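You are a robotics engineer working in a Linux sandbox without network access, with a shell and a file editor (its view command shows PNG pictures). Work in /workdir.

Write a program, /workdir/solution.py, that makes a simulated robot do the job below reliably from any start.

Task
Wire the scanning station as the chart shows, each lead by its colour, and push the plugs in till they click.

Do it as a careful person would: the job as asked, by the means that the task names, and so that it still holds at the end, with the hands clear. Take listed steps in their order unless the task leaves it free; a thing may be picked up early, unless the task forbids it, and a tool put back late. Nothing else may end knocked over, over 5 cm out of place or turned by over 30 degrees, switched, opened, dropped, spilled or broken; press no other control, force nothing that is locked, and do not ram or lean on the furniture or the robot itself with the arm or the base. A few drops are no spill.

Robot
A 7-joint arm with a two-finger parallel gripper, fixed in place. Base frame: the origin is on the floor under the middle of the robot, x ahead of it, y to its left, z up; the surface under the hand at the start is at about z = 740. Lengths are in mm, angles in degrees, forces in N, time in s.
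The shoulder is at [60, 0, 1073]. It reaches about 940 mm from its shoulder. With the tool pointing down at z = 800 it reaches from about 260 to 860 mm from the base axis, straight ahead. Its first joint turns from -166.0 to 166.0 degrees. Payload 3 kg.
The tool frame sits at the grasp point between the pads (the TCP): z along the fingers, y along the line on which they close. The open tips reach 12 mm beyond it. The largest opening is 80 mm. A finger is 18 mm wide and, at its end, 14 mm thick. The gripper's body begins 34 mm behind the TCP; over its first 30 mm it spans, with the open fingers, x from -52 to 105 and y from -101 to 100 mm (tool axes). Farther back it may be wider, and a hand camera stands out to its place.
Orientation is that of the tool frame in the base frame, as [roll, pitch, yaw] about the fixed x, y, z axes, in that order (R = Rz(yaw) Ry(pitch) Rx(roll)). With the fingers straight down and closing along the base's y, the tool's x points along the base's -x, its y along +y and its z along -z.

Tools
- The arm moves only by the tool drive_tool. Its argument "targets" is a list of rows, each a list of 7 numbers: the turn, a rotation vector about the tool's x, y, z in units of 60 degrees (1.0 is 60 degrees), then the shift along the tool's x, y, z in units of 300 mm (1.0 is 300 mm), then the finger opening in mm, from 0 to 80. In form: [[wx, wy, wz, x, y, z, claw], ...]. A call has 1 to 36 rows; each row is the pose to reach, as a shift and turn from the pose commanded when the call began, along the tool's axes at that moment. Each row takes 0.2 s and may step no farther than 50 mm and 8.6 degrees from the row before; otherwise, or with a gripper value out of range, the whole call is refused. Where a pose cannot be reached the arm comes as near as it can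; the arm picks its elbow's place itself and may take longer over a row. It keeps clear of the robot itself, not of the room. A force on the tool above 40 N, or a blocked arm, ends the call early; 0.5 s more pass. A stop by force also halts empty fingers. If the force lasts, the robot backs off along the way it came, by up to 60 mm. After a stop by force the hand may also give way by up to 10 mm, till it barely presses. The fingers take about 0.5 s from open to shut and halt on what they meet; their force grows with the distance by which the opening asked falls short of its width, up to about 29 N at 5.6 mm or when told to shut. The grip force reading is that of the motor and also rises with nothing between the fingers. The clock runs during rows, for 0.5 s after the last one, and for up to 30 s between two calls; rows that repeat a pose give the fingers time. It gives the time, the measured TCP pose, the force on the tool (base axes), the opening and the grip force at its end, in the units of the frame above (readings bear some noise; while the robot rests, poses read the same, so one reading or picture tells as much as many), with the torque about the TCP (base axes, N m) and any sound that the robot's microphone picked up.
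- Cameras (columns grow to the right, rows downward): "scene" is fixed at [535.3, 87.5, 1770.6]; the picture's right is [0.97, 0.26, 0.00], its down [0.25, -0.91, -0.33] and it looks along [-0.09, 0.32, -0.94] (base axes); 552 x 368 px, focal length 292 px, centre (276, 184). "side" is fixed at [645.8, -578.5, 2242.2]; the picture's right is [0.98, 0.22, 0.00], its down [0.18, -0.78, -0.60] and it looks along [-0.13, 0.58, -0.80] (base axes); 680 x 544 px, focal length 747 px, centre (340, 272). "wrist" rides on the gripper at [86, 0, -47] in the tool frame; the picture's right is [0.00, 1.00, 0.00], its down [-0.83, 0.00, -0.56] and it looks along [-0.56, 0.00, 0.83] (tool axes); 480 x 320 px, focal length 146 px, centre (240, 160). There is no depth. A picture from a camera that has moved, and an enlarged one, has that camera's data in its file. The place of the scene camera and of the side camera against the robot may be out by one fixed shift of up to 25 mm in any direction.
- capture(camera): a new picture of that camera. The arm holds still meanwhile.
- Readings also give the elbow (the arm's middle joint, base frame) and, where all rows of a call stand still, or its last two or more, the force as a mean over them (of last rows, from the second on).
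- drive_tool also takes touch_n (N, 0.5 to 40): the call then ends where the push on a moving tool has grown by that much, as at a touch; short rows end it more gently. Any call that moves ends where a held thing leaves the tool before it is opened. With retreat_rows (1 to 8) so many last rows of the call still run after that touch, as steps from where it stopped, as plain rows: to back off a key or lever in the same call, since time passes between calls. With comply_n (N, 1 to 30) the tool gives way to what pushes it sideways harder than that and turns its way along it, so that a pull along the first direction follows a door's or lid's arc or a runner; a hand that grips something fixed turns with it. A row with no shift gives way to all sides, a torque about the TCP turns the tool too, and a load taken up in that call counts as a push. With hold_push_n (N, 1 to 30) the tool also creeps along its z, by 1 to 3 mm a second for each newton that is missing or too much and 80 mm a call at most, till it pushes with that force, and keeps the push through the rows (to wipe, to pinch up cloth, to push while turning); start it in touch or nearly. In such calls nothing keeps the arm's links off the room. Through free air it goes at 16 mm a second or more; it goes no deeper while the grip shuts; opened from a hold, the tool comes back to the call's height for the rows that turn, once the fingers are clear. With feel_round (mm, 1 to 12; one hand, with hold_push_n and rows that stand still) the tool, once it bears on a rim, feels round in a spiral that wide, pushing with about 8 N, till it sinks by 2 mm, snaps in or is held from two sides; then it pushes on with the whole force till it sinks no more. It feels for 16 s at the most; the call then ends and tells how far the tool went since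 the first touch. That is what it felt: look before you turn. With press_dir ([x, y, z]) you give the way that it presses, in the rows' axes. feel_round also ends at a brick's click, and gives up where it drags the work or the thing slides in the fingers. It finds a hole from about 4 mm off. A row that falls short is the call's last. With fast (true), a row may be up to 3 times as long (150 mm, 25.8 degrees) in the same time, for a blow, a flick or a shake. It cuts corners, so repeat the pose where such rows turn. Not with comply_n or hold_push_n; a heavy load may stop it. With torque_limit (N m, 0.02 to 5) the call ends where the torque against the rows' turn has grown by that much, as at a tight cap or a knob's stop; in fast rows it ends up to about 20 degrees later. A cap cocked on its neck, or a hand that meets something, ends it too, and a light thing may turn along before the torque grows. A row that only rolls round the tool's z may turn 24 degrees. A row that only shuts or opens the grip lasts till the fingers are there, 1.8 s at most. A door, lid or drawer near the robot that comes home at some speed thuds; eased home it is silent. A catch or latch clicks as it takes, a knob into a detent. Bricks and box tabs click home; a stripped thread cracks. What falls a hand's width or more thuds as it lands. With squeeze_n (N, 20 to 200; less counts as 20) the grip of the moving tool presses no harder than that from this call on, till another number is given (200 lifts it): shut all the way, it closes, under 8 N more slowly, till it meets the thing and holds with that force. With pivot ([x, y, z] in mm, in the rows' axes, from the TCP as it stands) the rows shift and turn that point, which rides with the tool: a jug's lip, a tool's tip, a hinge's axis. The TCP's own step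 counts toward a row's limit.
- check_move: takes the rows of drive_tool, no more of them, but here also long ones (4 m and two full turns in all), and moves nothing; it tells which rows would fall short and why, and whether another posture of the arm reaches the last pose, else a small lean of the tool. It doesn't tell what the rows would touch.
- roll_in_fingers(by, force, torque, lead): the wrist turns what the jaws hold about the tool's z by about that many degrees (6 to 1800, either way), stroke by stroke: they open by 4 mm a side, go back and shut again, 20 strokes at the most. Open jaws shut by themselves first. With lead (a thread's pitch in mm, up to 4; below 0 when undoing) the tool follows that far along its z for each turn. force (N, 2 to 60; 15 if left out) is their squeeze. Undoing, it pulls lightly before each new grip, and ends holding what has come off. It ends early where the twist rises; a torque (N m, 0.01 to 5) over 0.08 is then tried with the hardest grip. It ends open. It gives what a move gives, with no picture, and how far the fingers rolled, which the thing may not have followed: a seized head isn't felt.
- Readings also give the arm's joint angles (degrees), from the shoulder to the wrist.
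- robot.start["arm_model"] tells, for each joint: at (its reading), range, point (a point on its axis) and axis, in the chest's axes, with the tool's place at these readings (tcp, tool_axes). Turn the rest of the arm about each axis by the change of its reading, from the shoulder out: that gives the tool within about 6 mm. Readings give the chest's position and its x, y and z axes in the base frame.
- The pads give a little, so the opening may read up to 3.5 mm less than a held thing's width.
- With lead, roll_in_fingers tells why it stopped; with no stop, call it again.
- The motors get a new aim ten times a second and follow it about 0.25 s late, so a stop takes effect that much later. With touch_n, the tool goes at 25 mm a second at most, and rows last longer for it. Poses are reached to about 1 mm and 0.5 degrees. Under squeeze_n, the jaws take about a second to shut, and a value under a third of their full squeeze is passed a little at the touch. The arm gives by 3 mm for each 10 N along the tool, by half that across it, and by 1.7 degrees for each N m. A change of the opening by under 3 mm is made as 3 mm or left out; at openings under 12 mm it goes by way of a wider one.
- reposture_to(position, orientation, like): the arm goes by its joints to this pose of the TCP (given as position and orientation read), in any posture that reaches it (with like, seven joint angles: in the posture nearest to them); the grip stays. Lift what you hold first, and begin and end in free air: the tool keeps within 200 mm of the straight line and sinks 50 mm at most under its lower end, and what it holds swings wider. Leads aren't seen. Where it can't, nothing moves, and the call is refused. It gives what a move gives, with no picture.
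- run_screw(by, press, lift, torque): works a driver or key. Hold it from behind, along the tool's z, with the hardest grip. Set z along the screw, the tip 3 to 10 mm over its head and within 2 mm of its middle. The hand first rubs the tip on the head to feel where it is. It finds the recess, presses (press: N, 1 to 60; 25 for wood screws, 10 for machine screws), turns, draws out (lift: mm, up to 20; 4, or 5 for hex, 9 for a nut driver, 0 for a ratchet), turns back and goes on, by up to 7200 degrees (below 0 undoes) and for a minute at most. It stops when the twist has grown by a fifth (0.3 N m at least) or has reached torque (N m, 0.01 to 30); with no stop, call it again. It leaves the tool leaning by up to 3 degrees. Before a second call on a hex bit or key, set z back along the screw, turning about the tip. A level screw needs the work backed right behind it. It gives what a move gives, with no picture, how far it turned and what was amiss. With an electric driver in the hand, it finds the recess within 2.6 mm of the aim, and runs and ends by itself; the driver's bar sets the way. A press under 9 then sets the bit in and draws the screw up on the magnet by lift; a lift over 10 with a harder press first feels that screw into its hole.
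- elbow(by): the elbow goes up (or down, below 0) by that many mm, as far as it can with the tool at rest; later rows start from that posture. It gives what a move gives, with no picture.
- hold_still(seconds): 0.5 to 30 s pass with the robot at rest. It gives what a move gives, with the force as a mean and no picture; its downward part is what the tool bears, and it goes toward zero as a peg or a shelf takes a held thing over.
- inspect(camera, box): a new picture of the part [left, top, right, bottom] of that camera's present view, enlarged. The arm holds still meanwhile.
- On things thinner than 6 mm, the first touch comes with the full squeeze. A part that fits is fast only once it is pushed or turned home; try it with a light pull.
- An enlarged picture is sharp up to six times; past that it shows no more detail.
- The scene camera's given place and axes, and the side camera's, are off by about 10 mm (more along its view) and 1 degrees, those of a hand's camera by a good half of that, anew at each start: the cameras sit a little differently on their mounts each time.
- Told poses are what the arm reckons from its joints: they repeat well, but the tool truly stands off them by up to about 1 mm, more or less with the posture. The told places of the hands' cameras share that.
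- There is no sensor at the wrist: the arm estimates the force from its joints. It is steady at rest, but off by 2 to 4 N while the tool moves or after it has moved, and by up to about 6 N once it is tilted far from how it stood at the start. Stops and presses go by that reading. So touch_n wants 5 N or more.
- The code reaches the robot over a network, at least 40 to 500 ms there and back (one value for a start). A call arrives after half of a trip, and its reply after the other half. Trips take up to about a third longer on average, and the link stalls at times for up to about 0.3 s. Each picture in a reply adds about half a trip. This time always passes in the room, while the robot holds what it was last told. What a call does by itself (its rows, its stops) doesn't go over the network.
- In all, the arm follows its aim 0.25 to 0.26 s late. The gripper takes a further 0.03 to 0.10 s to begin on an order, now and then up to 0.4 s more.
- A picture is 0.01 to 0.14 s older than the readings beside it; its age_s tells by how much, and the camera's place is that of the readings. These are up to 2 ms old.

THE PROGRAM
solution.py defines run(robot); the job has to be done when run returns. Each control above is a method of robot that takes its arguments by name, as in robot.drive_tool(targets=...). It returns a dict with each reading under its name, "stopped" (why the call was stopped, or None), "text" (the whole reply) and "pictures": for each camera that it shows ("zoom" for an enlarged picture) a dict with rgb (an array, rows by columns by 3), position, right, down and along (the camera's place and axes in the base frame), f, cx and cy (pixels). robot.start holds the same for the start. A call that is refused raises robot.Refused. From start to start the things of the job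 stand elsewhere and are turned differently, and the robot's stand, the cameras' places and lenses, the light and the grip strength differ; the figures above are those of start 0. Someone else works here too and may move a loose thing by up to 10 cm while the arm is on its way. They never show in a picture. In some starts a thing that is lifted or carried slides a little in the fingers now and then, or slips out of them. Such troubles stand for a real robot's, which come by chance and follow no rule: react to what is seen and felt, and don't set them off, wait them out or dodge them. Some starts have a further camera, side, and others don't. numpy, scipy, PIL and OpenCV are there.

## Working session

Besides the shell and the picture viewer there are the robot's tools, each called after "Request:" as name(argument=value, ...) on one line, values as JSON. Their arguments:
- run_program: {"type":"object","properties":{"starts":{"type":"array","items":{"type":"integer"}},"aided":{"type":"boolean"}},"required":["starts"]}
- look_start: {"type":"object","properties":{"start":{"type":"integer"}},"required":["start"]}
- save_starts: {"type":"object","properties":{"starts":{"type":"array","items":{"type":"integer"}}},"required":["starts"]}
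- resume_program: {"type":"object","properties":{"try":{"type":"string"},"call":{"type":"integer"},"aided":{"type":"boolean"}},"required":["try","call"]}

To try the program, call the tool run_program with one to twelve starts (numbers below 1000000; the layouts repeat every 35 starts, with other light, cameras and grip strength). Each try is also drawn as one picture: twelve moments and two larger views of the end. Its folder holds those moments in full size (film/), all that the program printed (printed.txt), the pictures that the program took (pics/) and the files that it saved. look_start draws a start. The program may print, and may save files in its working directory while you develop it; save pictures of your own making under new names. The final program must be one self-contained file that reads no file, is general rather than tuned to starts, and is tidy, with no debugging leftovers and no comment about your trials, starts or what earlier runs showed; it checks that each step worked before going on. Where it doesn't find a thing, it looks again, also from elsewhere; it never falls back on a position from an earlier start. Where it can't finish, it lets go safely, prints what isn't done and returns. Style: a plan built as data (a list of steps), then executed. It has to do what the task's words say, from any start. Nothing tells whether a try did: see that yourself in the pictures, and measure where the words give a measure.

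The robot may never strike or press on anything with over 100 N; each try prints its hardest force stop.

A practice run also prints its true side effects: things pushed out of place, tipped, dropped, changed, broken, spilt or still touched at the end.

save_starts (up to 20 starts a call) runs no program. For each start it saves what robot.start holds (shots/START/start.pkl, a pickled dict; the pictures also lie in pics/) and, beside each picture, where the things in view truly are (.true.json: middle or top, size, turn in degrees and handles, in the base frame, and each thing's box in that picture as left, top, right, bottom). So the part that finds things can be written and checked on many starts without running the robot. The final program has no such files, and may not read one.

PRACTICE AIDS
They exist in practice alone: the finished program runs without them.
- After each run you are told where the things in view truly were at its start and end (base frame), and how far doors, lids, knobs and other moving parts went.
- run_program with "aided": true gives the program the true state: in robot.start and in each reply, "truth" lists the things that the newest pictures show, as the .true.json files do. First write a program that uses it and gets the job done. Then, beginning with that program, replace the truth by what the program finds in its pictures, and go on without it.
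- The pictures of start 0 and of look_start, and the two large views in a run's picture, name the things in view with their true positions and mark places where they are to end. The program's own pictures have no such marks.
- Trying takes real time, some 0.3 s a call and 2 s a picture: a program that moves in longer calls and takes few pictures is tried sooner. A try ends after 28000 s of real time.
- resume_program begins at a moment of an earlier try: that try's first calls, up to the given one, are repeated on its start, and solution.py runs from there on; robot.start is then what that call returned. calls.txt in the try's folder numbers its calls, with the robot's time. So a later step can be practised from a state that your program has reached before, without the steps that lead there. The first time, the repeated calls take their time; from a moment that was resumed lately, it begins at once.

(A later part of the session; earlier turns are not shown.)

Request:
resume_program(try="014_start28", call=377, aided=true)

```text
start 28: the program ran to its end; ended at 782 s after 84 calls; force stops 0; side effects: none; picture: runs/015_start28/film.png
truly, at the start (base frame, mm): red lead middle [248.0, 535.0, 744.0]; red plug middle [308.0, 641.0, 746.0], turned -45.0 degrees; red plug middle [355.0, 585.0, 746.0], turned -46.0 degrees; black lead middle [620.0, 160.0, 743.0]; black plug middle [721.0, 227.0, 746.0], turned -74.0 degrees; black plug middle [741.0, 158.0, 746.0], turned -74.0 degrees; green lead middle [320.0, 464.0, 745.0]; green plug middle [440.0, 524.0, 746.0], turned -74.0 degrees; green plug middle [428.0, 457.0, 746.0], turned -74.0 degrees; yellow lead middle [535.0, 244.0, 744.0]; yellow plug middle [613.0, 340.0, 747.0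], turned -54.0 degrees; yellow plug middle [654.0, 282.0, 747.0], turned -59.0 degrees; blue lead middle [215.0, 541.0, 743.0]; blue plug middle [267.0, 652.0, 747.0], turned -43.0 degrees; blue plug middle [320.0, 603.0, 747.0], turned -43.0 degrees
truly, at the end (base frame, mm): red lead middle [251.0, 592.0, 761.0]; red plug middle [310.0, 692.0, 782.0], turned -45.0 degrees; red plug middle [372.0, 630.0, 783.0], turned -45.0 degrees; black lead middle [643.0, 38.0, 743.0]; black plug middle [708.0, 97.0, 747.0], turned -61.0 degrees; black plug middle [711.0, 145.0, 746.0], turned -27.0 degrees; green lead middle [356.0, 345.0, 743.0]; green plug middle [454.0, 369.0, 749.0], turned -65.0 degrees; green plug middle [439.0, 399.0, 746.0], turned -45.0 degrees; yellow lead middle [550.0, 226.0, 743.0]; yellow plug middle [615.0, 339.0, 747.0], turned -40.0 degrees; yellow plug middle [656.0, 280.0, 747.0], turned -47.0 degrees; blue lead middle [27.0, 648.0, 743.0]; blue plug middle [68.0, 770.0, 747.0], turned -27.0 degrees; blue plug middle [117.0, 719.0, 747.0], turned -38.0 degrees
green [-138.7, -51.0, 9.2] hd=-34 pitch=-0.2 roll=2.0 side=1
 touch -0.7 [0.6 0.6 0.3]
 end -5.9 [0.8 1.6 3.3] None
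green [-137.8, -50.0, 9.0] hd=-27 pitch=-0.8 roll=4.8 side=1
 touch -0.6 [-0.4 -0.4  1.1]
 end -5.9 [1.5 2.5 4.3] None
green [-138.5, -51.9, 9.7] hd=-26 pitch=-0.8 roll=5.4 side=1
 touch -1.4 [1.3 0.3 2.6]
 end -6.2 [0.6 0.  0.4] None
green [-139.5, -55.2, 9.2] hd=-25 pitch=-1.0 roll=5.4 side=1
 touch -0.9 [-0.6  0.7  0.3]
 end -4.8 [ 0.2  0.8 -0.1] None
green [-141.2, -61.3, 8.8] hd=-25 pitch=-1.2 roll=5.3 side=1
```

```bash
cd /workdir; ls; ls src; wc -l src/*.py; cat src/build.sh; cat src/a_head.py
```

```text
O.dat
base.py
e1.py
e2.py
e3.py
final.py
geo.py
lg.sh
m1.py
m2.py
m3.py
m4.py
mont.py
pics
pv.py
runs
shots
show.py
solution.py
src
st.py
start0
sv.py
t1.py
v
a_head.py
b_station.py
build.sh
c_vision.py
d_hand.py
dev_collect.py
dv.py
e_plan.py
ed.py
t2.py
t3.py
t4.py
t5.py
t6.py
x1.py
z_dev.py
z_resume.py
  240 src/a_head.py
  108 src/b_station.py
  245 src/c_vision.py
  203 src/d_hand.py
   23 src/dev_collect.py
   29 src/dv.py
  202 src/e_plan.py
    4 src/ed.py
   10 src/t2.py
   22 src/t3.py
   10 src/t4.py
   11 src/t5.py
   15 src/t6.py
   15 src/x1.py
   62 src/z_dev.py
    6 src/z_resume.py
 1205 total
#!/bin/bash
cd /workdir/src
cat a_head.py b_station.py c_vision.py d_hand.py e_plan.py > ../final.py
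if [ "$1" = final ]; then cp ../final.py ../solution.py; else cat ../final.py z_dev.py > ../solution.py; fi
python -m pyflakes ../final.py 2>/dev/null; python -c "import ast;ast.parse(open('/workdir/solution.py').read())"
"""Wire the scanning station: every lead into the two sockets that the chart gives its colour.

Once the row of sockets is found, all places are in the station's frame: the origin lies on
the bench under the PRINT socket, x points into the devices, y to the left, z up.
Lengths are in mm, angles in degrees, forces in N.
"""
import itertools
import math
from collections import namedtuple

import cv2
import numpy as np
from scipy import ndimage
from scipy.optimize import least_squares
from scipy.spatial.transform import Rotation

# ---------------------------------------------------------------- the equipment

Socket = namedtuple("Socket", "y hole framed")      # framed: a light plate on a dark device
SOCKETS = {
    "printer DATA": Socket(334.2, "flat", False),
    "printer POWER": Socket(269.1, "round", False),
    "supply ONE": Socket(180.9, "round", True),
    "supply TWO": Socket(127.1, "round", True),
    "computer POWER": Socket(52.1, "round", True),
    "computer PRINT": Socket(0.0, "flat", True),
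    "computer READ": Socket(-52.0, "square", True),
    "computer WEIGH": Socket(-104.0, "square", True),
    "scale DATA": Socket(-216.1, "square", False),
    "reader DATA": Socket(-338.8, "square", True),
}
HOLES = {"round": (6.6, 6.6), "flat": (13.4, 5.8), "square": (13.1, 9.0)}
SOCKET_HEIGHT = 42.3
DEVICE_HEIGHT = 65.0
DEVICE_SPAN = (-382.0, 376.0)
BENCH_EDGE = -303.0
BENCH_LEVEL = 740.0

Shape = namedtuple("Shape", "width height tip")
PLUGS = {
    "red": Shape(13, 13, 10),
    "black": Shape(13, 13, 10),
    "green": Shape(17, 12, 9),
    "yellow": Shape(16, 14, 13),
    "blue": Shape(16, 14, 13),
}
HUES = {"red": (-25, 28, 50), "yellow": (52, 74, 120), "green": (130, 172, 210), "blue": (215, 252, 300)}
HALF_BODY = 15.0
BOOT_LENGTH, BOOT_RADII = 12.0, (4.0, 2.8)
EDGE_RADIUS = 1.6

SHOULDER = np.array([60.0, 0.0])
CAMERA_PLACE = np.array([86.0, 0.0, -47.0])
CAMERA_AXES = np.array([[0, -0.8265, -0.5628], [1, 0, 0], [0, -0.5628, 0.8265]])
UP = np.array([0.0, 0.0, 1.0])


class Setback(Exception):
    """A step did not work this time."""


# ---------------------------------------------------------------- geometry

def vec(x, y, z=0.0):
    return np.array([x, y, z], float)


def toward(heading):
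    return vec(math.cos(math.radians(heading)), math.sin(math.radians(heading)))


def bearing(direction):
    return math.degrees(math.atan2(direction[1], direction[0]))


def wrap(angle):
    return (angle + 180) % 360 - 180


def turn(rotation_vector):
    return Rotation.from_rotvec(rotation_vector, degrees=True).as_matrix()


def tool_axes(heading, lean=0.0):
    """Fingers down, the camera behind them; a positive lean swings the fingertips forward."""
    return turn(UP * heading) @ np.diag([-1.0, 1.0, -1.0]) @ turn([0, -lean, 0])


def box_corners(centre, half):
    return centre + np.array(list(itertools.product((-1, 1), repeat=3))) * half


class View:
    """A wrist picture and the camera that took it."""

    def __init__(self, picture, arm):
        self.picture = picture
        self.rgb = picture["rgb"].astype(np.float32)
        self.f = picture["f"]
        self.centre = np.array([picture["cx"], picture["cy"]], float)
        self.place(arm.frame, arm.origin, arm.mount)

    def place(self, frame, origin, mount):
        axes = np.column_stack([self.picture[k] for k in ("right", "down", "along")])
        self.eye = frame.T @ (self.picture["position"] + axes @ mount[:3] - origin)
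        self.axes = frame.T @ axes @ turn(mount[3:])

    def project(self, points):
        local = (points - self.eye) @ self.axes
        return self.centre + self.f * local[..., :2] / np.maximum(local[..., 2:], 1e-3)

    def sample(self, image, points, outside=np.nan):
        pixels = np.clip(self.project(points) - 0.5, -1e4, 1e4).astype(np.float32)
        return cv2.remap(image, pixels[..., 0], pixels[..., 1], cv2.INTER_LINEAR,
                         borderMode=cv2.BORDER_CONSTANT, borderValue=(outside,) * 4)


# ---------------------------------------------------------------- the arm

class Arm:
    """Moves and pictures in a frame of choice; keeps track of the commanded pose."""

    def __init__(self, robot):
        self.robot = robot
        self.reply = robot.start
        self.frame, self.origin, self.mount = np.eye(3), UP * BENCH_LEVEL, np.zeros(6)
        self.opening = min(80.0, robot.start["finger_gap"])
        self.aim = self.measured()
        self.sounds = []

    def measured(self):
        axes = Rotation.from_euler("xyz", self.reply["orientation"], degrees=True).as_matrix()
        return np.array(self.reply["position"], float), axes

    @property
    def position(self):
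        return self.frame.T @ (self.measured()[0] - self.origin)

    @property
    def axes(self):
        return self.frame.T @ self.measured()[1]

    @property
    def target(self):
        return self.frame.T @ (self.aim[0] - self.origin)

    @property
    def heading(self):
        return self.unwound(bearing(self.frame.T @ self.aim[1][:, 1]) - 90, self.target)

    @property
    def lean(self):
        return math.degrees(math.asin(-self.aim[1][2, 0]))

    @property
    def force(self):
        return self.frame.T @ self.reply["wrist_force"]

    @property
    def gap(self):
        return self.reply["finger_gap"]

    def azimuth(self, position):
        return bearing(self.origin + self.frame @ position) - bearing(self.frame[:, 0])

    def unwound(self, heading, position):
        """The heading as the last joint counts it at this place."""
        middle = self.azimuth(position) + 45
        return middle + wrap(heading - middle)

    def nearest_heading(self, heading, position):
        """The heading itself, or the nearest one that the last joint allows."""
        middle = self.azimuth(position) + 45
        return middle + np.clip(wrap(heading - middle), -155, 155)

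    def can_reach(self, position, heading=0.0, lean=0.0):
        wrist = self.origin + self.frame @ (position - 200 * tool_axes(heading, lean)[:, 2])
        return (230 < np.linalg.norm(wrist[:2] - SHOULDER) < 788
                and abs(wrap(self.nearest_heading(heading, position) - heading)) < 0.1)

    def within_reach(self, position, heading=0.0, lean=0.0):
        """The place itself, or the nearest one on the way from it to the middle of the arm's range."""
        outward = toward(self.azimuth(position))
        return next((position - outward * k for k in sorted(range(-100, 300, 5), key=abs)
                     if self.can_reach(position - outward * k, heading, lean)), position)

    def drive(self, rows, **options):
        self.reply = self.robot.drive_tool(targets=rows, **options)
        if self.reply.get("heard"):
            self.sounds.append(str(self.reply["heard"]))
        if self.reply["stopped"]:
            self.aim = self.measured()
        return not self.reply["stopped"]

    def go(self, position=None, heading=None, lean=None, opening=None, step=45.0, rest=0, **options):
        """Move in a straight line; tell whether the move ran to its end."""
        position = self.target if position is None else position
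        heading = self.heading if heading is None else self.unwound(heading, position)
        lean = self.lean if lean is None else lean
        self.opening = self.opening if opening is None else opening
        begin, end = np.r_[self.target, self.heading, self.lean], np.r_[position, heading, lean]
        span = end - begin
        count = math.ceil(max(1, np.linalg.norm(span[:3]) / step, np.linalg.norm(span[3:]) / 7))
        poses = [(self.origin + self.frame @ p[:3], self.frame @ tool_axes(*p[3:]))
                 for p in np.linspace(begin, end, count + 1)[1:]]
        poses += poses[-1:] * rest
        for first in range(0, len(poses), 24):
            batch = poses[first:first + 24]
            place, axes = self.aim
            rows = [[*(Rotation.from_matrix(axes.T @ a).as_rotvec(degrees=True) / 60).tolist(),
                     *(axes.T @ (p - place) / 300).tolist(), float(self.opening)] for p, a in batch]
            if not self.drive(rows, **options):
                return False
            self.aim = batch[-1]
        return True

    def travel(self, position, heading=0.0, lean=0.0, opening=None):
        """Move the empty hand through free air, where it has to end as commanded."""
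        if not self.go(position, heading, lean, opening):
            raise Setback("the arm met something on its way")
        place, axes = self.measured()
        twist = Rotation.from_matrix(axes.T @ self.aim[1]).magnitude()
        if np.linalg.norm(place - self.aim[0]) > 1.2 or math.degrees(twist) > 0.6:
            self.aim = place, axes

    def look(self, points=None):
        """A picture from the wrist, enlarged to the given points."""
        if points is None:
            return View(self.robot.capture(camera="wrist")["pictures"]["wrist"], self)
        lens = self.robot.start["pictures"]["wrist"]
        size = np.array(lens["rgb"].shape[1::-1])
        local = ((points - self.position) @ self.axes - CAMERA_PLACE) @ CAMERA_AXES
        pixels = [lens["cx"], lens["cy"]] + lens["f"] * local[:, :2] / np.maximum(local[:, 2:], 1)
        low, high = np.clip(pixels.min(0) - 4, 0, size), np.clip(pixels.max(0) + 4, 0, size)
        extent = np.ceil(size * np.clip(((high - low) / size).max(), 1 / 6, 1))
        corner = np.clip(np.round((low + high - extent) / 2), 0, size - extent)
        box = [int(v) for v in (*corner, *(corner + extent))]
        return View(self.robot.inspect(camera="wrist", box=box)["pictures"]["zoom"], self)
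```

```bash
cd /workdir; cat src/b_station.py; cat src/c_vision.py
```

```text
# ---------------------------------------------------------------- finding the station

def socket_place(name):
    return vec(0, SOCKETS[name].y, SOCKET_HEIGHT)


def find_row(view):
    """Search a picture for the row of framed sockets: (share that matches, origin, heading)."""
    shade = np.log(view.rgb.min(2) + 12)
    cell = 3.0
    ahead, across = np.arange(90, 600, cell), np.arange(-660, 661, cell)
    framed = [round(s.y / cell) for s in SOCKETS.values() if s.framed]
    facing = bearing(view.axes[:, 1] + view.axes[:, 2])
    best = (0.0, None, None)
    for heading in facing + np.arange(-60, 61):
        floor = (view.eye * [1, 1, 0] + ahead[:, None, None] * toward(heading)
                 + across[None, :, None] * toward(heading + 90))
        hole, under, over, case = (view.sample(shade, floor + UP * (SOCKET_HEIGHT + rise))
                                   for rise in (0, -7.5, 7.5, 17))
        plate = (np.roll(hole, 3, 1) + np.roll(hole, -3, 1) + under + over) / 4
        case = np.maximum(np.maximum(np.roll(hole, 7, 1), np.roll(hole, -7, 1)), case)
        match = np.nan_to_num(np.clip(np.minimum(plate - case, 3 * (plate - hole)), 0, 0.5)) * 2
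        match = (cv2.dilate(match, np.ones((3, 3))) + 0.2 * match) / 1.2
        total = np.mean([np.roll(match, -shift, 1) for shift in framed], 0)
        peak = np.unravel_index(total.argmax(), total.shape)
        if total[peak] > best[0]:
            best = (float(total[peak]), floor[peak], heading)
    return best


def socket_pattern(socket, cell):
    size = (32, 28) if socket.framed else (23, 19)
    y, z = np.meshgrid(*(np.arange(-n / 2 + cell / 8, n / 2, cell / 4) for n in size))
    width, height = HOLES[socket.hole]
    if socket.hole == "round":
        outside = np.hypot(y, z) - width / 2
    else:
        outside = np.maximum(abs(y) - width / 2, abs(z) - height / 2)
    pattern = np.where(outside < 0, 0.25, np.where(outside < 0.7, 0.75, 1.0)).astype(np.float32)
    pattern[(abs(y) > 13) | (abs(z) > 11)] = 0.2
    return cv2.resize(pattern, None, fx=0.25, fy=0.25, interpolation=cv2.INTER_AREA)


def match_socket(view, name, search, cell=0.25):
    """The pixel at which an empty socket shows, or None."""
    pattern = socket_pattern(SOCKETS[name], cell)
    margin = round(search / cell)
    z, y = ((np.arange(n + 2 * margin) - (n - 1) / 2 - margin) * cell for n in pattern.shape)
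    face = socket_place(name) + y[None, :, None] * vec(0, 1) + z[:, None, None] * UP
    score = cv2.matchTemplate(view.sample(view.rgb.mean(2), face, 0.0), pattern, cv2.TM_CCOEFF_NORMED)
    row, column = np.unravel_index(score.argmax(), score.shape)
    if score.max() < 0.8 or max(abs(row - margin), abs(column - margin)) == margin:
        return None
    return view.project(socket_place(name) + vec(0, column - margin, row - margin) * cell)


def fit_station(arm, views, search):
    """Refine the station's frame and the camera's seat on the hand; count the sightings that agree."""
    sightings = []
    for view, names in views:
        view.place(arm.frame, arm.origin, arm.mount)
        found = ((name, match_socket(view, name, search)) for name in names)
        sightings += [(view, socket_place(name), pixel) for name, pixel in found if pixel is not None]

    def misses(v):
        for view, _ in views:
            view.place(turn(UP * v[3]), v[:3], v[4:])
        seen = [(view.project(place) - pixel) / view.f * np.linalg.norm(place - view.eye)
                for view, place, pixel in sightings]
        expected = np.r_[(v[2] - BENCH_LEVEL) / 3, v[4:7] / 6, v[7:] / 0.6] * 0.5
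        return np.concatenate([expected, *seen])

    fit = least_squares(misses, np.r_[arm.origin, bearing(arm.frame[:, 0]), arm.mount],
                        loss="soft_l1", f_scale=0.4)
    arm.origin, arm.frame, arm.mount = fit.x[:3], turn(UP * fit.x[3]), fit.x[4:]
    return int(np.sum(np.linalg.norm(fit.fun[7:].reshape(-1, 2), axis=1) < 1.0))


def measure_station(arm):
    """Look at the sockets from several sides; tell whether they are where the frame says."""
    views = []
    for y, heading, distance, height, lean in [
            (-26, 0, 130, 210, 0), (-26, 40, 110, 160, 0), (-26, 0, 80, 140, 0), (-26, -40, 110, 160, 0),
            (-26, 0, 90, 120, 22), (-270, 0, 90, 170, 0), (150, 0, 90, 170, 0), (290, 0, 90, 170, 0)]:
        arm.travel(vec(0, y, height) - toward(heading) * distance, heading, lean)
        names = [name for name, socket in SOCKETS.items() if abs(socket.y - y) < 125]
        corners = np.concatenate([box_corners(socket_place(name), vec(0, 28, 28)) for name in names])
        views.append((arm.look(corners), names))
    fit_station(arm, views, 20)
    return fit_station(arm, views, 8) >= 0.6 * sum(len(names) for _, names in views)


def find_station(arm):
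    """Face the row of sockets, looking round if need be, and make the station's frame the arm's."""
    share, origin, _ = find_row(View(arm.robot.start["pictures"]["wrist"], arm))
    first = bearing(origin if share > 0.65 else arm.position)
    for change, distance in itertools.product((0, -30, 30, -65, 65), (470, 400)):
        arm.frame, arm.origin, arm.mount = np.eye(3), UP * BENCH_LEVEL, np.zeros(6)
        arm.travel(arm.target * [1, 1, 0] + UP * max(arm.target[2], 270), arm.heading)
        arm.travel(toward(first + change) * distance + UP * 270, first + change)
        share, origin, heading = find_row(arm.look())
        if share > 0.7:
            arm.frame, arm.origin = turn(UP * heading), origin + UP * BENCH_LEVEL
            if measure_station(arm):
                return
    raise Setback("the row of sockets was not found")


# ---------------------------------------------------------------- seeing the leads

Plug = namedtuple("Plug", "colour position axes on_side")      # x of the axes points to the tip


def white_balance(view):
    grey = np.median(view.rgb.reshape(-1, 3), 0) + 1
    return grey.mean() / grey


def paint(view, white):
    """Add two maps for each colour to a view: where it shows (0 to 1), and how strongly."""
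    rgb = cv2.GaussianBlur(view.rgb, (0, 0), 0.7) * white
    warm, sunny = rgb[..., 0] - rgb[..., 1], (rgb[..., 0] + rgb[..., 1] - 2 * rgb[..., 2]) / 3 ** 0.5
    hue = np.degrees(np.arctan2(sunny, warm))
    view.coloured = np.clip(np.hypot(warm, sunny) / (np.minimum(rgb.sum(2), 400) + 30) * 9 - 0.7, 0, 1)
    view.masks, view.strengths = {}, {}
    for colour, (low, usual, high) in HUES.items():
        within = np.clip(np.minimum(wrap(hue - low), wrap(high - hue)) / 8, 0, 1)
        view.masks[colour] = view.coloured * within
        view.strengths[colour] = np.hypot(warm, sunny) * np.cos(np.radians(hue - usual))
    light = rgb.mean(2)
    cell = 5 * view.f / max(view.eye[2], 100)
    small = cv2.resize(light, None, fx=1 / cell, fy=1 / cell, interpolation=cv2.INTER_AREA)
    bench = cv2.resize(ndimage.percentile_filter(small, 60, 11), light.shape[::-1])
    plain = np.clip(1 - 3 * cv2.dilate(view.coloured, np.ones((3, 3))), 0, 1)
    shade = (light + 5) / (bench + 5)
    dark = np.clip((0.78 - shade) / 0.12, 0, 1) * plain
    disc = cv2.getStructuringElement(cv2.MORPH_ELLIPSE, (2 * round(1.6 * cell) + 1,) * 2)
    glossy = cv2.morphologyEx(dark, cv2.MORPH_CLOSE, disc) * np.clip((1.05 - shade) / 0.15, 0, 1)
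    view.masks["black"] = np.maximum(dark, glossy * plain)
    view.strengths["black"] = -np.log(rgb.max(2) + 10)
    return view


def plug_pattern(shape):
    """Weights on a millimetre grid that answer to a plug seen from above."""
    along, across = np.meshgrid(np.arange(-28, 29), abs(np.arange(-16, 17)))
    narrow, wide = min(shape[:2]) / 2, max(shape[:2]) / 2
    body, boot = abs(along) < HALF_BODY, (along < -HALF_BODY - 1) & (along >= -27)
    zones = [(1.0, body & (across < narrow)),
             (-0.6, body & (across > wide + 2.5) & (across < wide + 7)),
             (-0.35, (along > HALF_BODY + 1) & (along < 26) & (across < narrow)),
             (0.3, boot & (across < 3)),
             (-0.2, boot & (across > 5) & (across < 10))]
    return sum(weight * zone / zone.sum() for weight, zone in zones).astype(np.float32)


def grid(centre, heading, half_length, half_width):
    along, across = np.meshgrid(np.arange(-half_length, half_length + 1), np.arange(-half_width, half_width + 1))
    return centre + along[..., None] * toward(heading) + across[..., None] * toward(heading + 90)


def spot_plugs(view, colour, centre, half_length, half_width):
    """Loose plugs of a colour in a part of the bench: a list of (score, plug)."""
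    shape = PLUGS[colour]
    own = view.masks[colour]
    hidden = np.max([mask for other, mask in view.masks.items() if other != colour], 0)
    layers = np.dstack([own, hidden])
    pattern = plug_pattern(shape)
    area = grid(centre * [1, 1, 0] + UP * 8, 0, half_length, half_width)
    thick = cv2.GaussianBlur(view.sample(own, area, 0.0), (0, 0), 4.5)
    peaks = (thick > 0.47) & (thick == cv2.dilate(thick, np.ones((13, 13))))
    found = []
    for peak in area[peaks]:
        best = (0.0,)
        for heading in range(0, 360, 6):
            patch = grid(peak, heading, 40, 22)
            seen, covered = cv2.split(view.sample(layers, patch, 0.0))
            excused = cv2.matchTemplate(covered * (1 - seen), pattern.clip(0), cv2.TM_CCORR)
            score = cv2.matchTemplate(seen, pattern, cv2.TM_CCORR) + 0.5 * np.minimum(excused, 0.4)
            row, column = np.unravel_index(score.argmax(), score.shape)
            if score.max() > best[0]:
                middle = patch[row + 16, column + 28] * [1, 1, 0] + UP * shape.height / 2
                best = (float(score.max()), Plug(colour, middle, turn(UP * heading), False))
        found.append(best)
    return [entry for entry in found if entry[0] > 0.75]


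def outline(plug, eye):
    """Points on a plug's outline and their outward normals, in the plug's own axes."""
    eye = plug.axes.T @ (eye - plug.position)
    width, height = PLUGS[plug.colour][:2][::-1 if plug.on_side else 1]
    core = vec(HALF_BODY, width / 2, height / 2) - EDGE_RADIUS
    points, normals = [], []
    for axis, first, second in itertools.product(range(3), (-1, 1), (-1, 1)):
        middle = np.insert([first, second], axis, 0) * core
        if np.sum((np.sign(middle) * eye > core + EDGE_RADIUS)) != 1:
            continue
        for offset in np.linspace(-1, 1, int(core[axis] * 1.4) + 1) * (core[axis] - 0.4):
            point = middle + offset * np.eye(3)[axis]
            normal = np.cross(np.eye(3)[axis], point - eye)
            normal *= np.sign(normal @ middle) / np.linalg.norm(normal)
            points.append(point + EDGE_RADIUS * normal)
            normals.append(normal)
    on_body = len(points)
    for share, side in itertools.product(np.linspace(0.15, 0.85, 6), (-1, 1)):
        point = vec(-HALF_BODY - BOOT_LENGTH * share, 0)
        normal = side * np.cross([1, 0, 0], point - eye)
        normal /= np.linalg.norm(normal)
        points.append(point + normal * np.interp(share, (0, 1), BOOT_RADII))
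        normals.append(normal)
    points, normals = np.array(points), np.array(normals)

    rays = points + 0.8 * normals - eye
    rays /= np.linalg.norm(rays, axis=1, keepdims=True)
    walls = (np.array([-1, 1])[:, None, None] * (core + 0.7 * EDGE_RADIUS) - eye) / (rays + 1e-9)
    hits_body = walls.min(0).max(1) < walls.max(0).min(1)
    tail = np.array([vec(-HALF_BODY - back, 0) for back in range(1, 22, 2)]) - eye
    hits_tail = np.linalg.norm(np.cross(tail, rays[:, None]), axis=2).min(1) < BOOT_RADII[0] + 0.3
    free = ~np.r_[hits_tail[:on_body], hits_body[on_body:]]
    return points[free], normals[free], eye


def find_edges(view, plug, search, step=0.1):
    """For each point of the outline: how far outside it the picture has an edge, and how clear a one."""
    points, normals, eye = outline(plug, view.eye)
    offsets = np.arange(-search - 0.8, search + 0.81, step)
    tangents = np.cross(normals, points - eye)
    tangents /= np.linalg.norm(tangents, axis=1, keepdims=True)
    black = plug.colour == "black"
    layers = np.dstack([view.strengths[plug.colour], view.coloured if black else view.masks[plug.colour]])
    lines = points[:, None] + normals[:, None] * offsets[:, None]
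    profile = np.mean([view.sample(layers, plug.position + (lines + shift * tangents[:, None]) @ plug.axes.T)
                       for shift in (-0.5, 0, 0.5)], 0)
    strength, mask = np.moveaxis(np.nan_to_num(profile), 2, 0)
    blur = max(0.8 * np.linalg.norm(eye) / view.f, 0.12) / step
    fall = -2.5 * blur * ndimage.gaussian_filter1d(strength, blur, axis=1, order=1, mode="nearest")[:, 7:-7]
    inner, outer, offsets = mask[:, :-14], mask[:, 14:], offsets[7:-7]
    if black:
        clarity = np.maximum(fall, -0.4 * fall) * (1 - inner) / 0.3
    else:
        clarity = fall / (strength[:, :-14].clip(0) + 8) * np.clip(inner - outer, 0, 1) / 0.45
    clarity[np.isnan(profile).any((1, 2))] = 0
    best = (clarity * (1 - 0.4 * (offsets / search) ** 2)).argmax(1)
    slopes = np.hstack([normals, np.radians(np.cross(points, normals))])
    return slopes, offsets[best], np.clip(clarity[np.arange(len(best)), best], 0, 1)


def fit_plug(views, guess, doubt, searches=(4, 3, 2, 1.2, 0.8)):
    """Lay a plug's outline on its edges in the views: (share of the outline that fits, plug).

    doubt: how far the guess may be out, as shifts along and turns about the plug's axes.
    """
    change, plug, stiffness = np.zeros(6), guess, np.array(doubt, float) ** -2
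    for search in searches:
        slopes, offsets, clarity = map(np.concatenate, zip(*(find_edges(v, plug, search) for v in views)))
        update = np.zeros(6)
        for tolerance in (search / 2, search / 3, 0.3, 0.25):
            weights = 6 * clarity / (1 + ((offsets - slopes @ update) / tolerance) ** 2) ** 2
            update = np.linalg.solve(slopes.T @ (slopes * weights[:, None]) + np.diag(stiffness),
                                     slopes.T @ (weights * offsets) - stiffness * change)
        change += update
        plug = guess._replace(position=guess.position + guess.axes @ change[:3],
                              axes=guess.axes @ turn(change[3:]))
    return float(np.mean(clarity * (abs(offsets - slopes @ update) < 0.5))), plug


def measure_plug(views, guess):
    """The best fit among the ways in which a plug may lie where it was spotted."""
    shape = PLUGS[guess.colour]
    sight = guess.position - views[0].eye
    fits = []
    for on_side, rise in itertools.product({False, shape.width != shape.height}, (0, 6, 14)):
        level = (shape.width if on_side else shape.height) / 2 + rise
        start = guess._replace(position=guess.position + sight * (level - guess.position[2]) / sight[2],
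                               on_side=on_side)
        quality, plug = fit_plug(views, start, (5, 5, 2 + rise / 4, 2 + rise, 2 + rise, 8))
        fits.append((quality - 0.03 * on_side - 0.004 * rise, plug))
    return max(fits, key=lambda fit: fit[0])


def obstacles_round(views, plug):
    """Points near a plug at which all views show the same colour, the plug itself left out."""
    floor = grid(plug.position * [1, 1, 0], 0, 50, 50)[::2, ::2]
    points = np.concatenate([floor + UP * z for z in (2, 5, 8, 11, 14, 18, 22, 27, 33, 40)])
    half = vec(HALF_BODY, *PLUGS[plug.colour][:2][::-1 if plug.on_side else 1]) * [1, 0.5, 0.5]
    body = np.r_[box_corners(np.zeros(3), half + 1.2), box_corners(vec(-HALF_BODY - BOOT_LENGTH, 0), 4)]
    filled = np.zeros(points.shape[:2])
    for colour in HUES:
        seen = []
        for view in views:
            mask = view.masks[colour].copy()
            if colour == plug.colour:
                corners = view.project(plug.position + body @ plug.axes.T)
                cv2.fillConvexPoly(mask, cv2.convexHull(np.round(corners).astype(np.int32)), 0)
            seen.append(view.sample(mask, points, 0.0))
        filled = np.maximum(filled, np.min(seen, 0))
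    return points[filled > 0.7]


class Survey:
    """The bench from above: where each lead shows, and where its loose plugs lie."""

    CENTRE, HALF_LENGTH, HALF_WIDTH = vec(-152, 0), 146, 600

    def __init__(self, views):
        self.views, self.found = views, {}
        self.floor = grid(self.CENTRE + UP * 3, 0, self.HALF_LENGTH, self.HALF_WIDTH)
        nearest = np.argmin([abs(self.floor[..., 1] - view.eye[1]) for view in views], 0)
        self.leads = {colour: np.choose(nearest, [v.sample(v.masks[colour], self.floor, 0.0) for v in views]) > 0.4
                      for colour in PLUGS}

    def plugs(self, colour):
        """What looks like a loose plug of this colour, the clearest first."""
        if colour not in self.found:
            rated = []
            for view in self.views:
                for score, plug in spot_plugs(view, colour, vec(-156, view.eye[1]), 142, 235):
                    quality, _ = fit_plug([view], plug, (3, 3, 1, 1, 1, 8), (3, 2, 1.2))
                    if score + quality > 1.25 and BENCH_EDGE < plug.position[0] < -18:
                        rated.append((score + quality - abs(plug.position[1] - view.eye[1]) / 2000, plug))
            self.found[colour] = []
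            for _, plug in sorted(rated, key=lambda entry: -entry[0]):
                if all(np.linalg.norm(plug.position - other.position) > 18 for other in self.found[colour]):
                    self.found[colour].append(plug)
        return self.found[colour]

    def overlap(self, top, under):
        """How much of one lead is hidden where another one crosses it (mm²)."""
        below = self.leads[under].astype(np.uint8)
        bridges = np.zeros_like(below)
        for heading in range(0, 180, 10):
            stroke = cv2.line(np.zeros((25, 25), np.uint8), *(
                tuple(np.round(12 + end * toward(heading)[:2]).astype(int).tolist()) for end in (-11, 11)), 1)
            bridges |= cv2.morphologyEx(below, cv2.MORPH_CLOSE, stroke)
        return int(np.sum(bridges.astype(bool) & ~self.leads[under] & self.leads[top]))

    def extent(self, colour, side):
        """How far a lead reaches to the left (side 1) or to the right (side -1)."""
        labels, _ = ndimage.label(self.leads[colour])
        solid = self.leads[colour] & (np.bincount(labels.ravel())[labels] > 100)
        return (side * self.floor[solid][:, 1]).max(initial=-np.inf)

    def clearing(self, wish, colour, neighbours, usable):
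        """The usable place nearest to a wish where a plug can lie free of other leads and plugs."""
        taken = np.any([mask for other, mask in self.leads.items() if other != colour], 0)
        for plug in neighbours:
            taken |= np.linalg.norm(self.floor - plug.position, axis=2) < 25
        room = ndimage.distance_transform_edt(cv2.dilate(taken.astype(np.uint8), np.ones((1, 41))) == 0)
        cost = np.linalg.norm(self.floor - wish, axis=2) + 10 * np.maximum(28 - room, 0)
        places, cost = self.floor[::5, ::5].reshape(-1, 3) * [1, 1, 0], cost[::5, ::5].ravel()
        return next(places[k] for k in cost.argsort() if -240 < places[k][0] < -85 and usable(places[k]))
```

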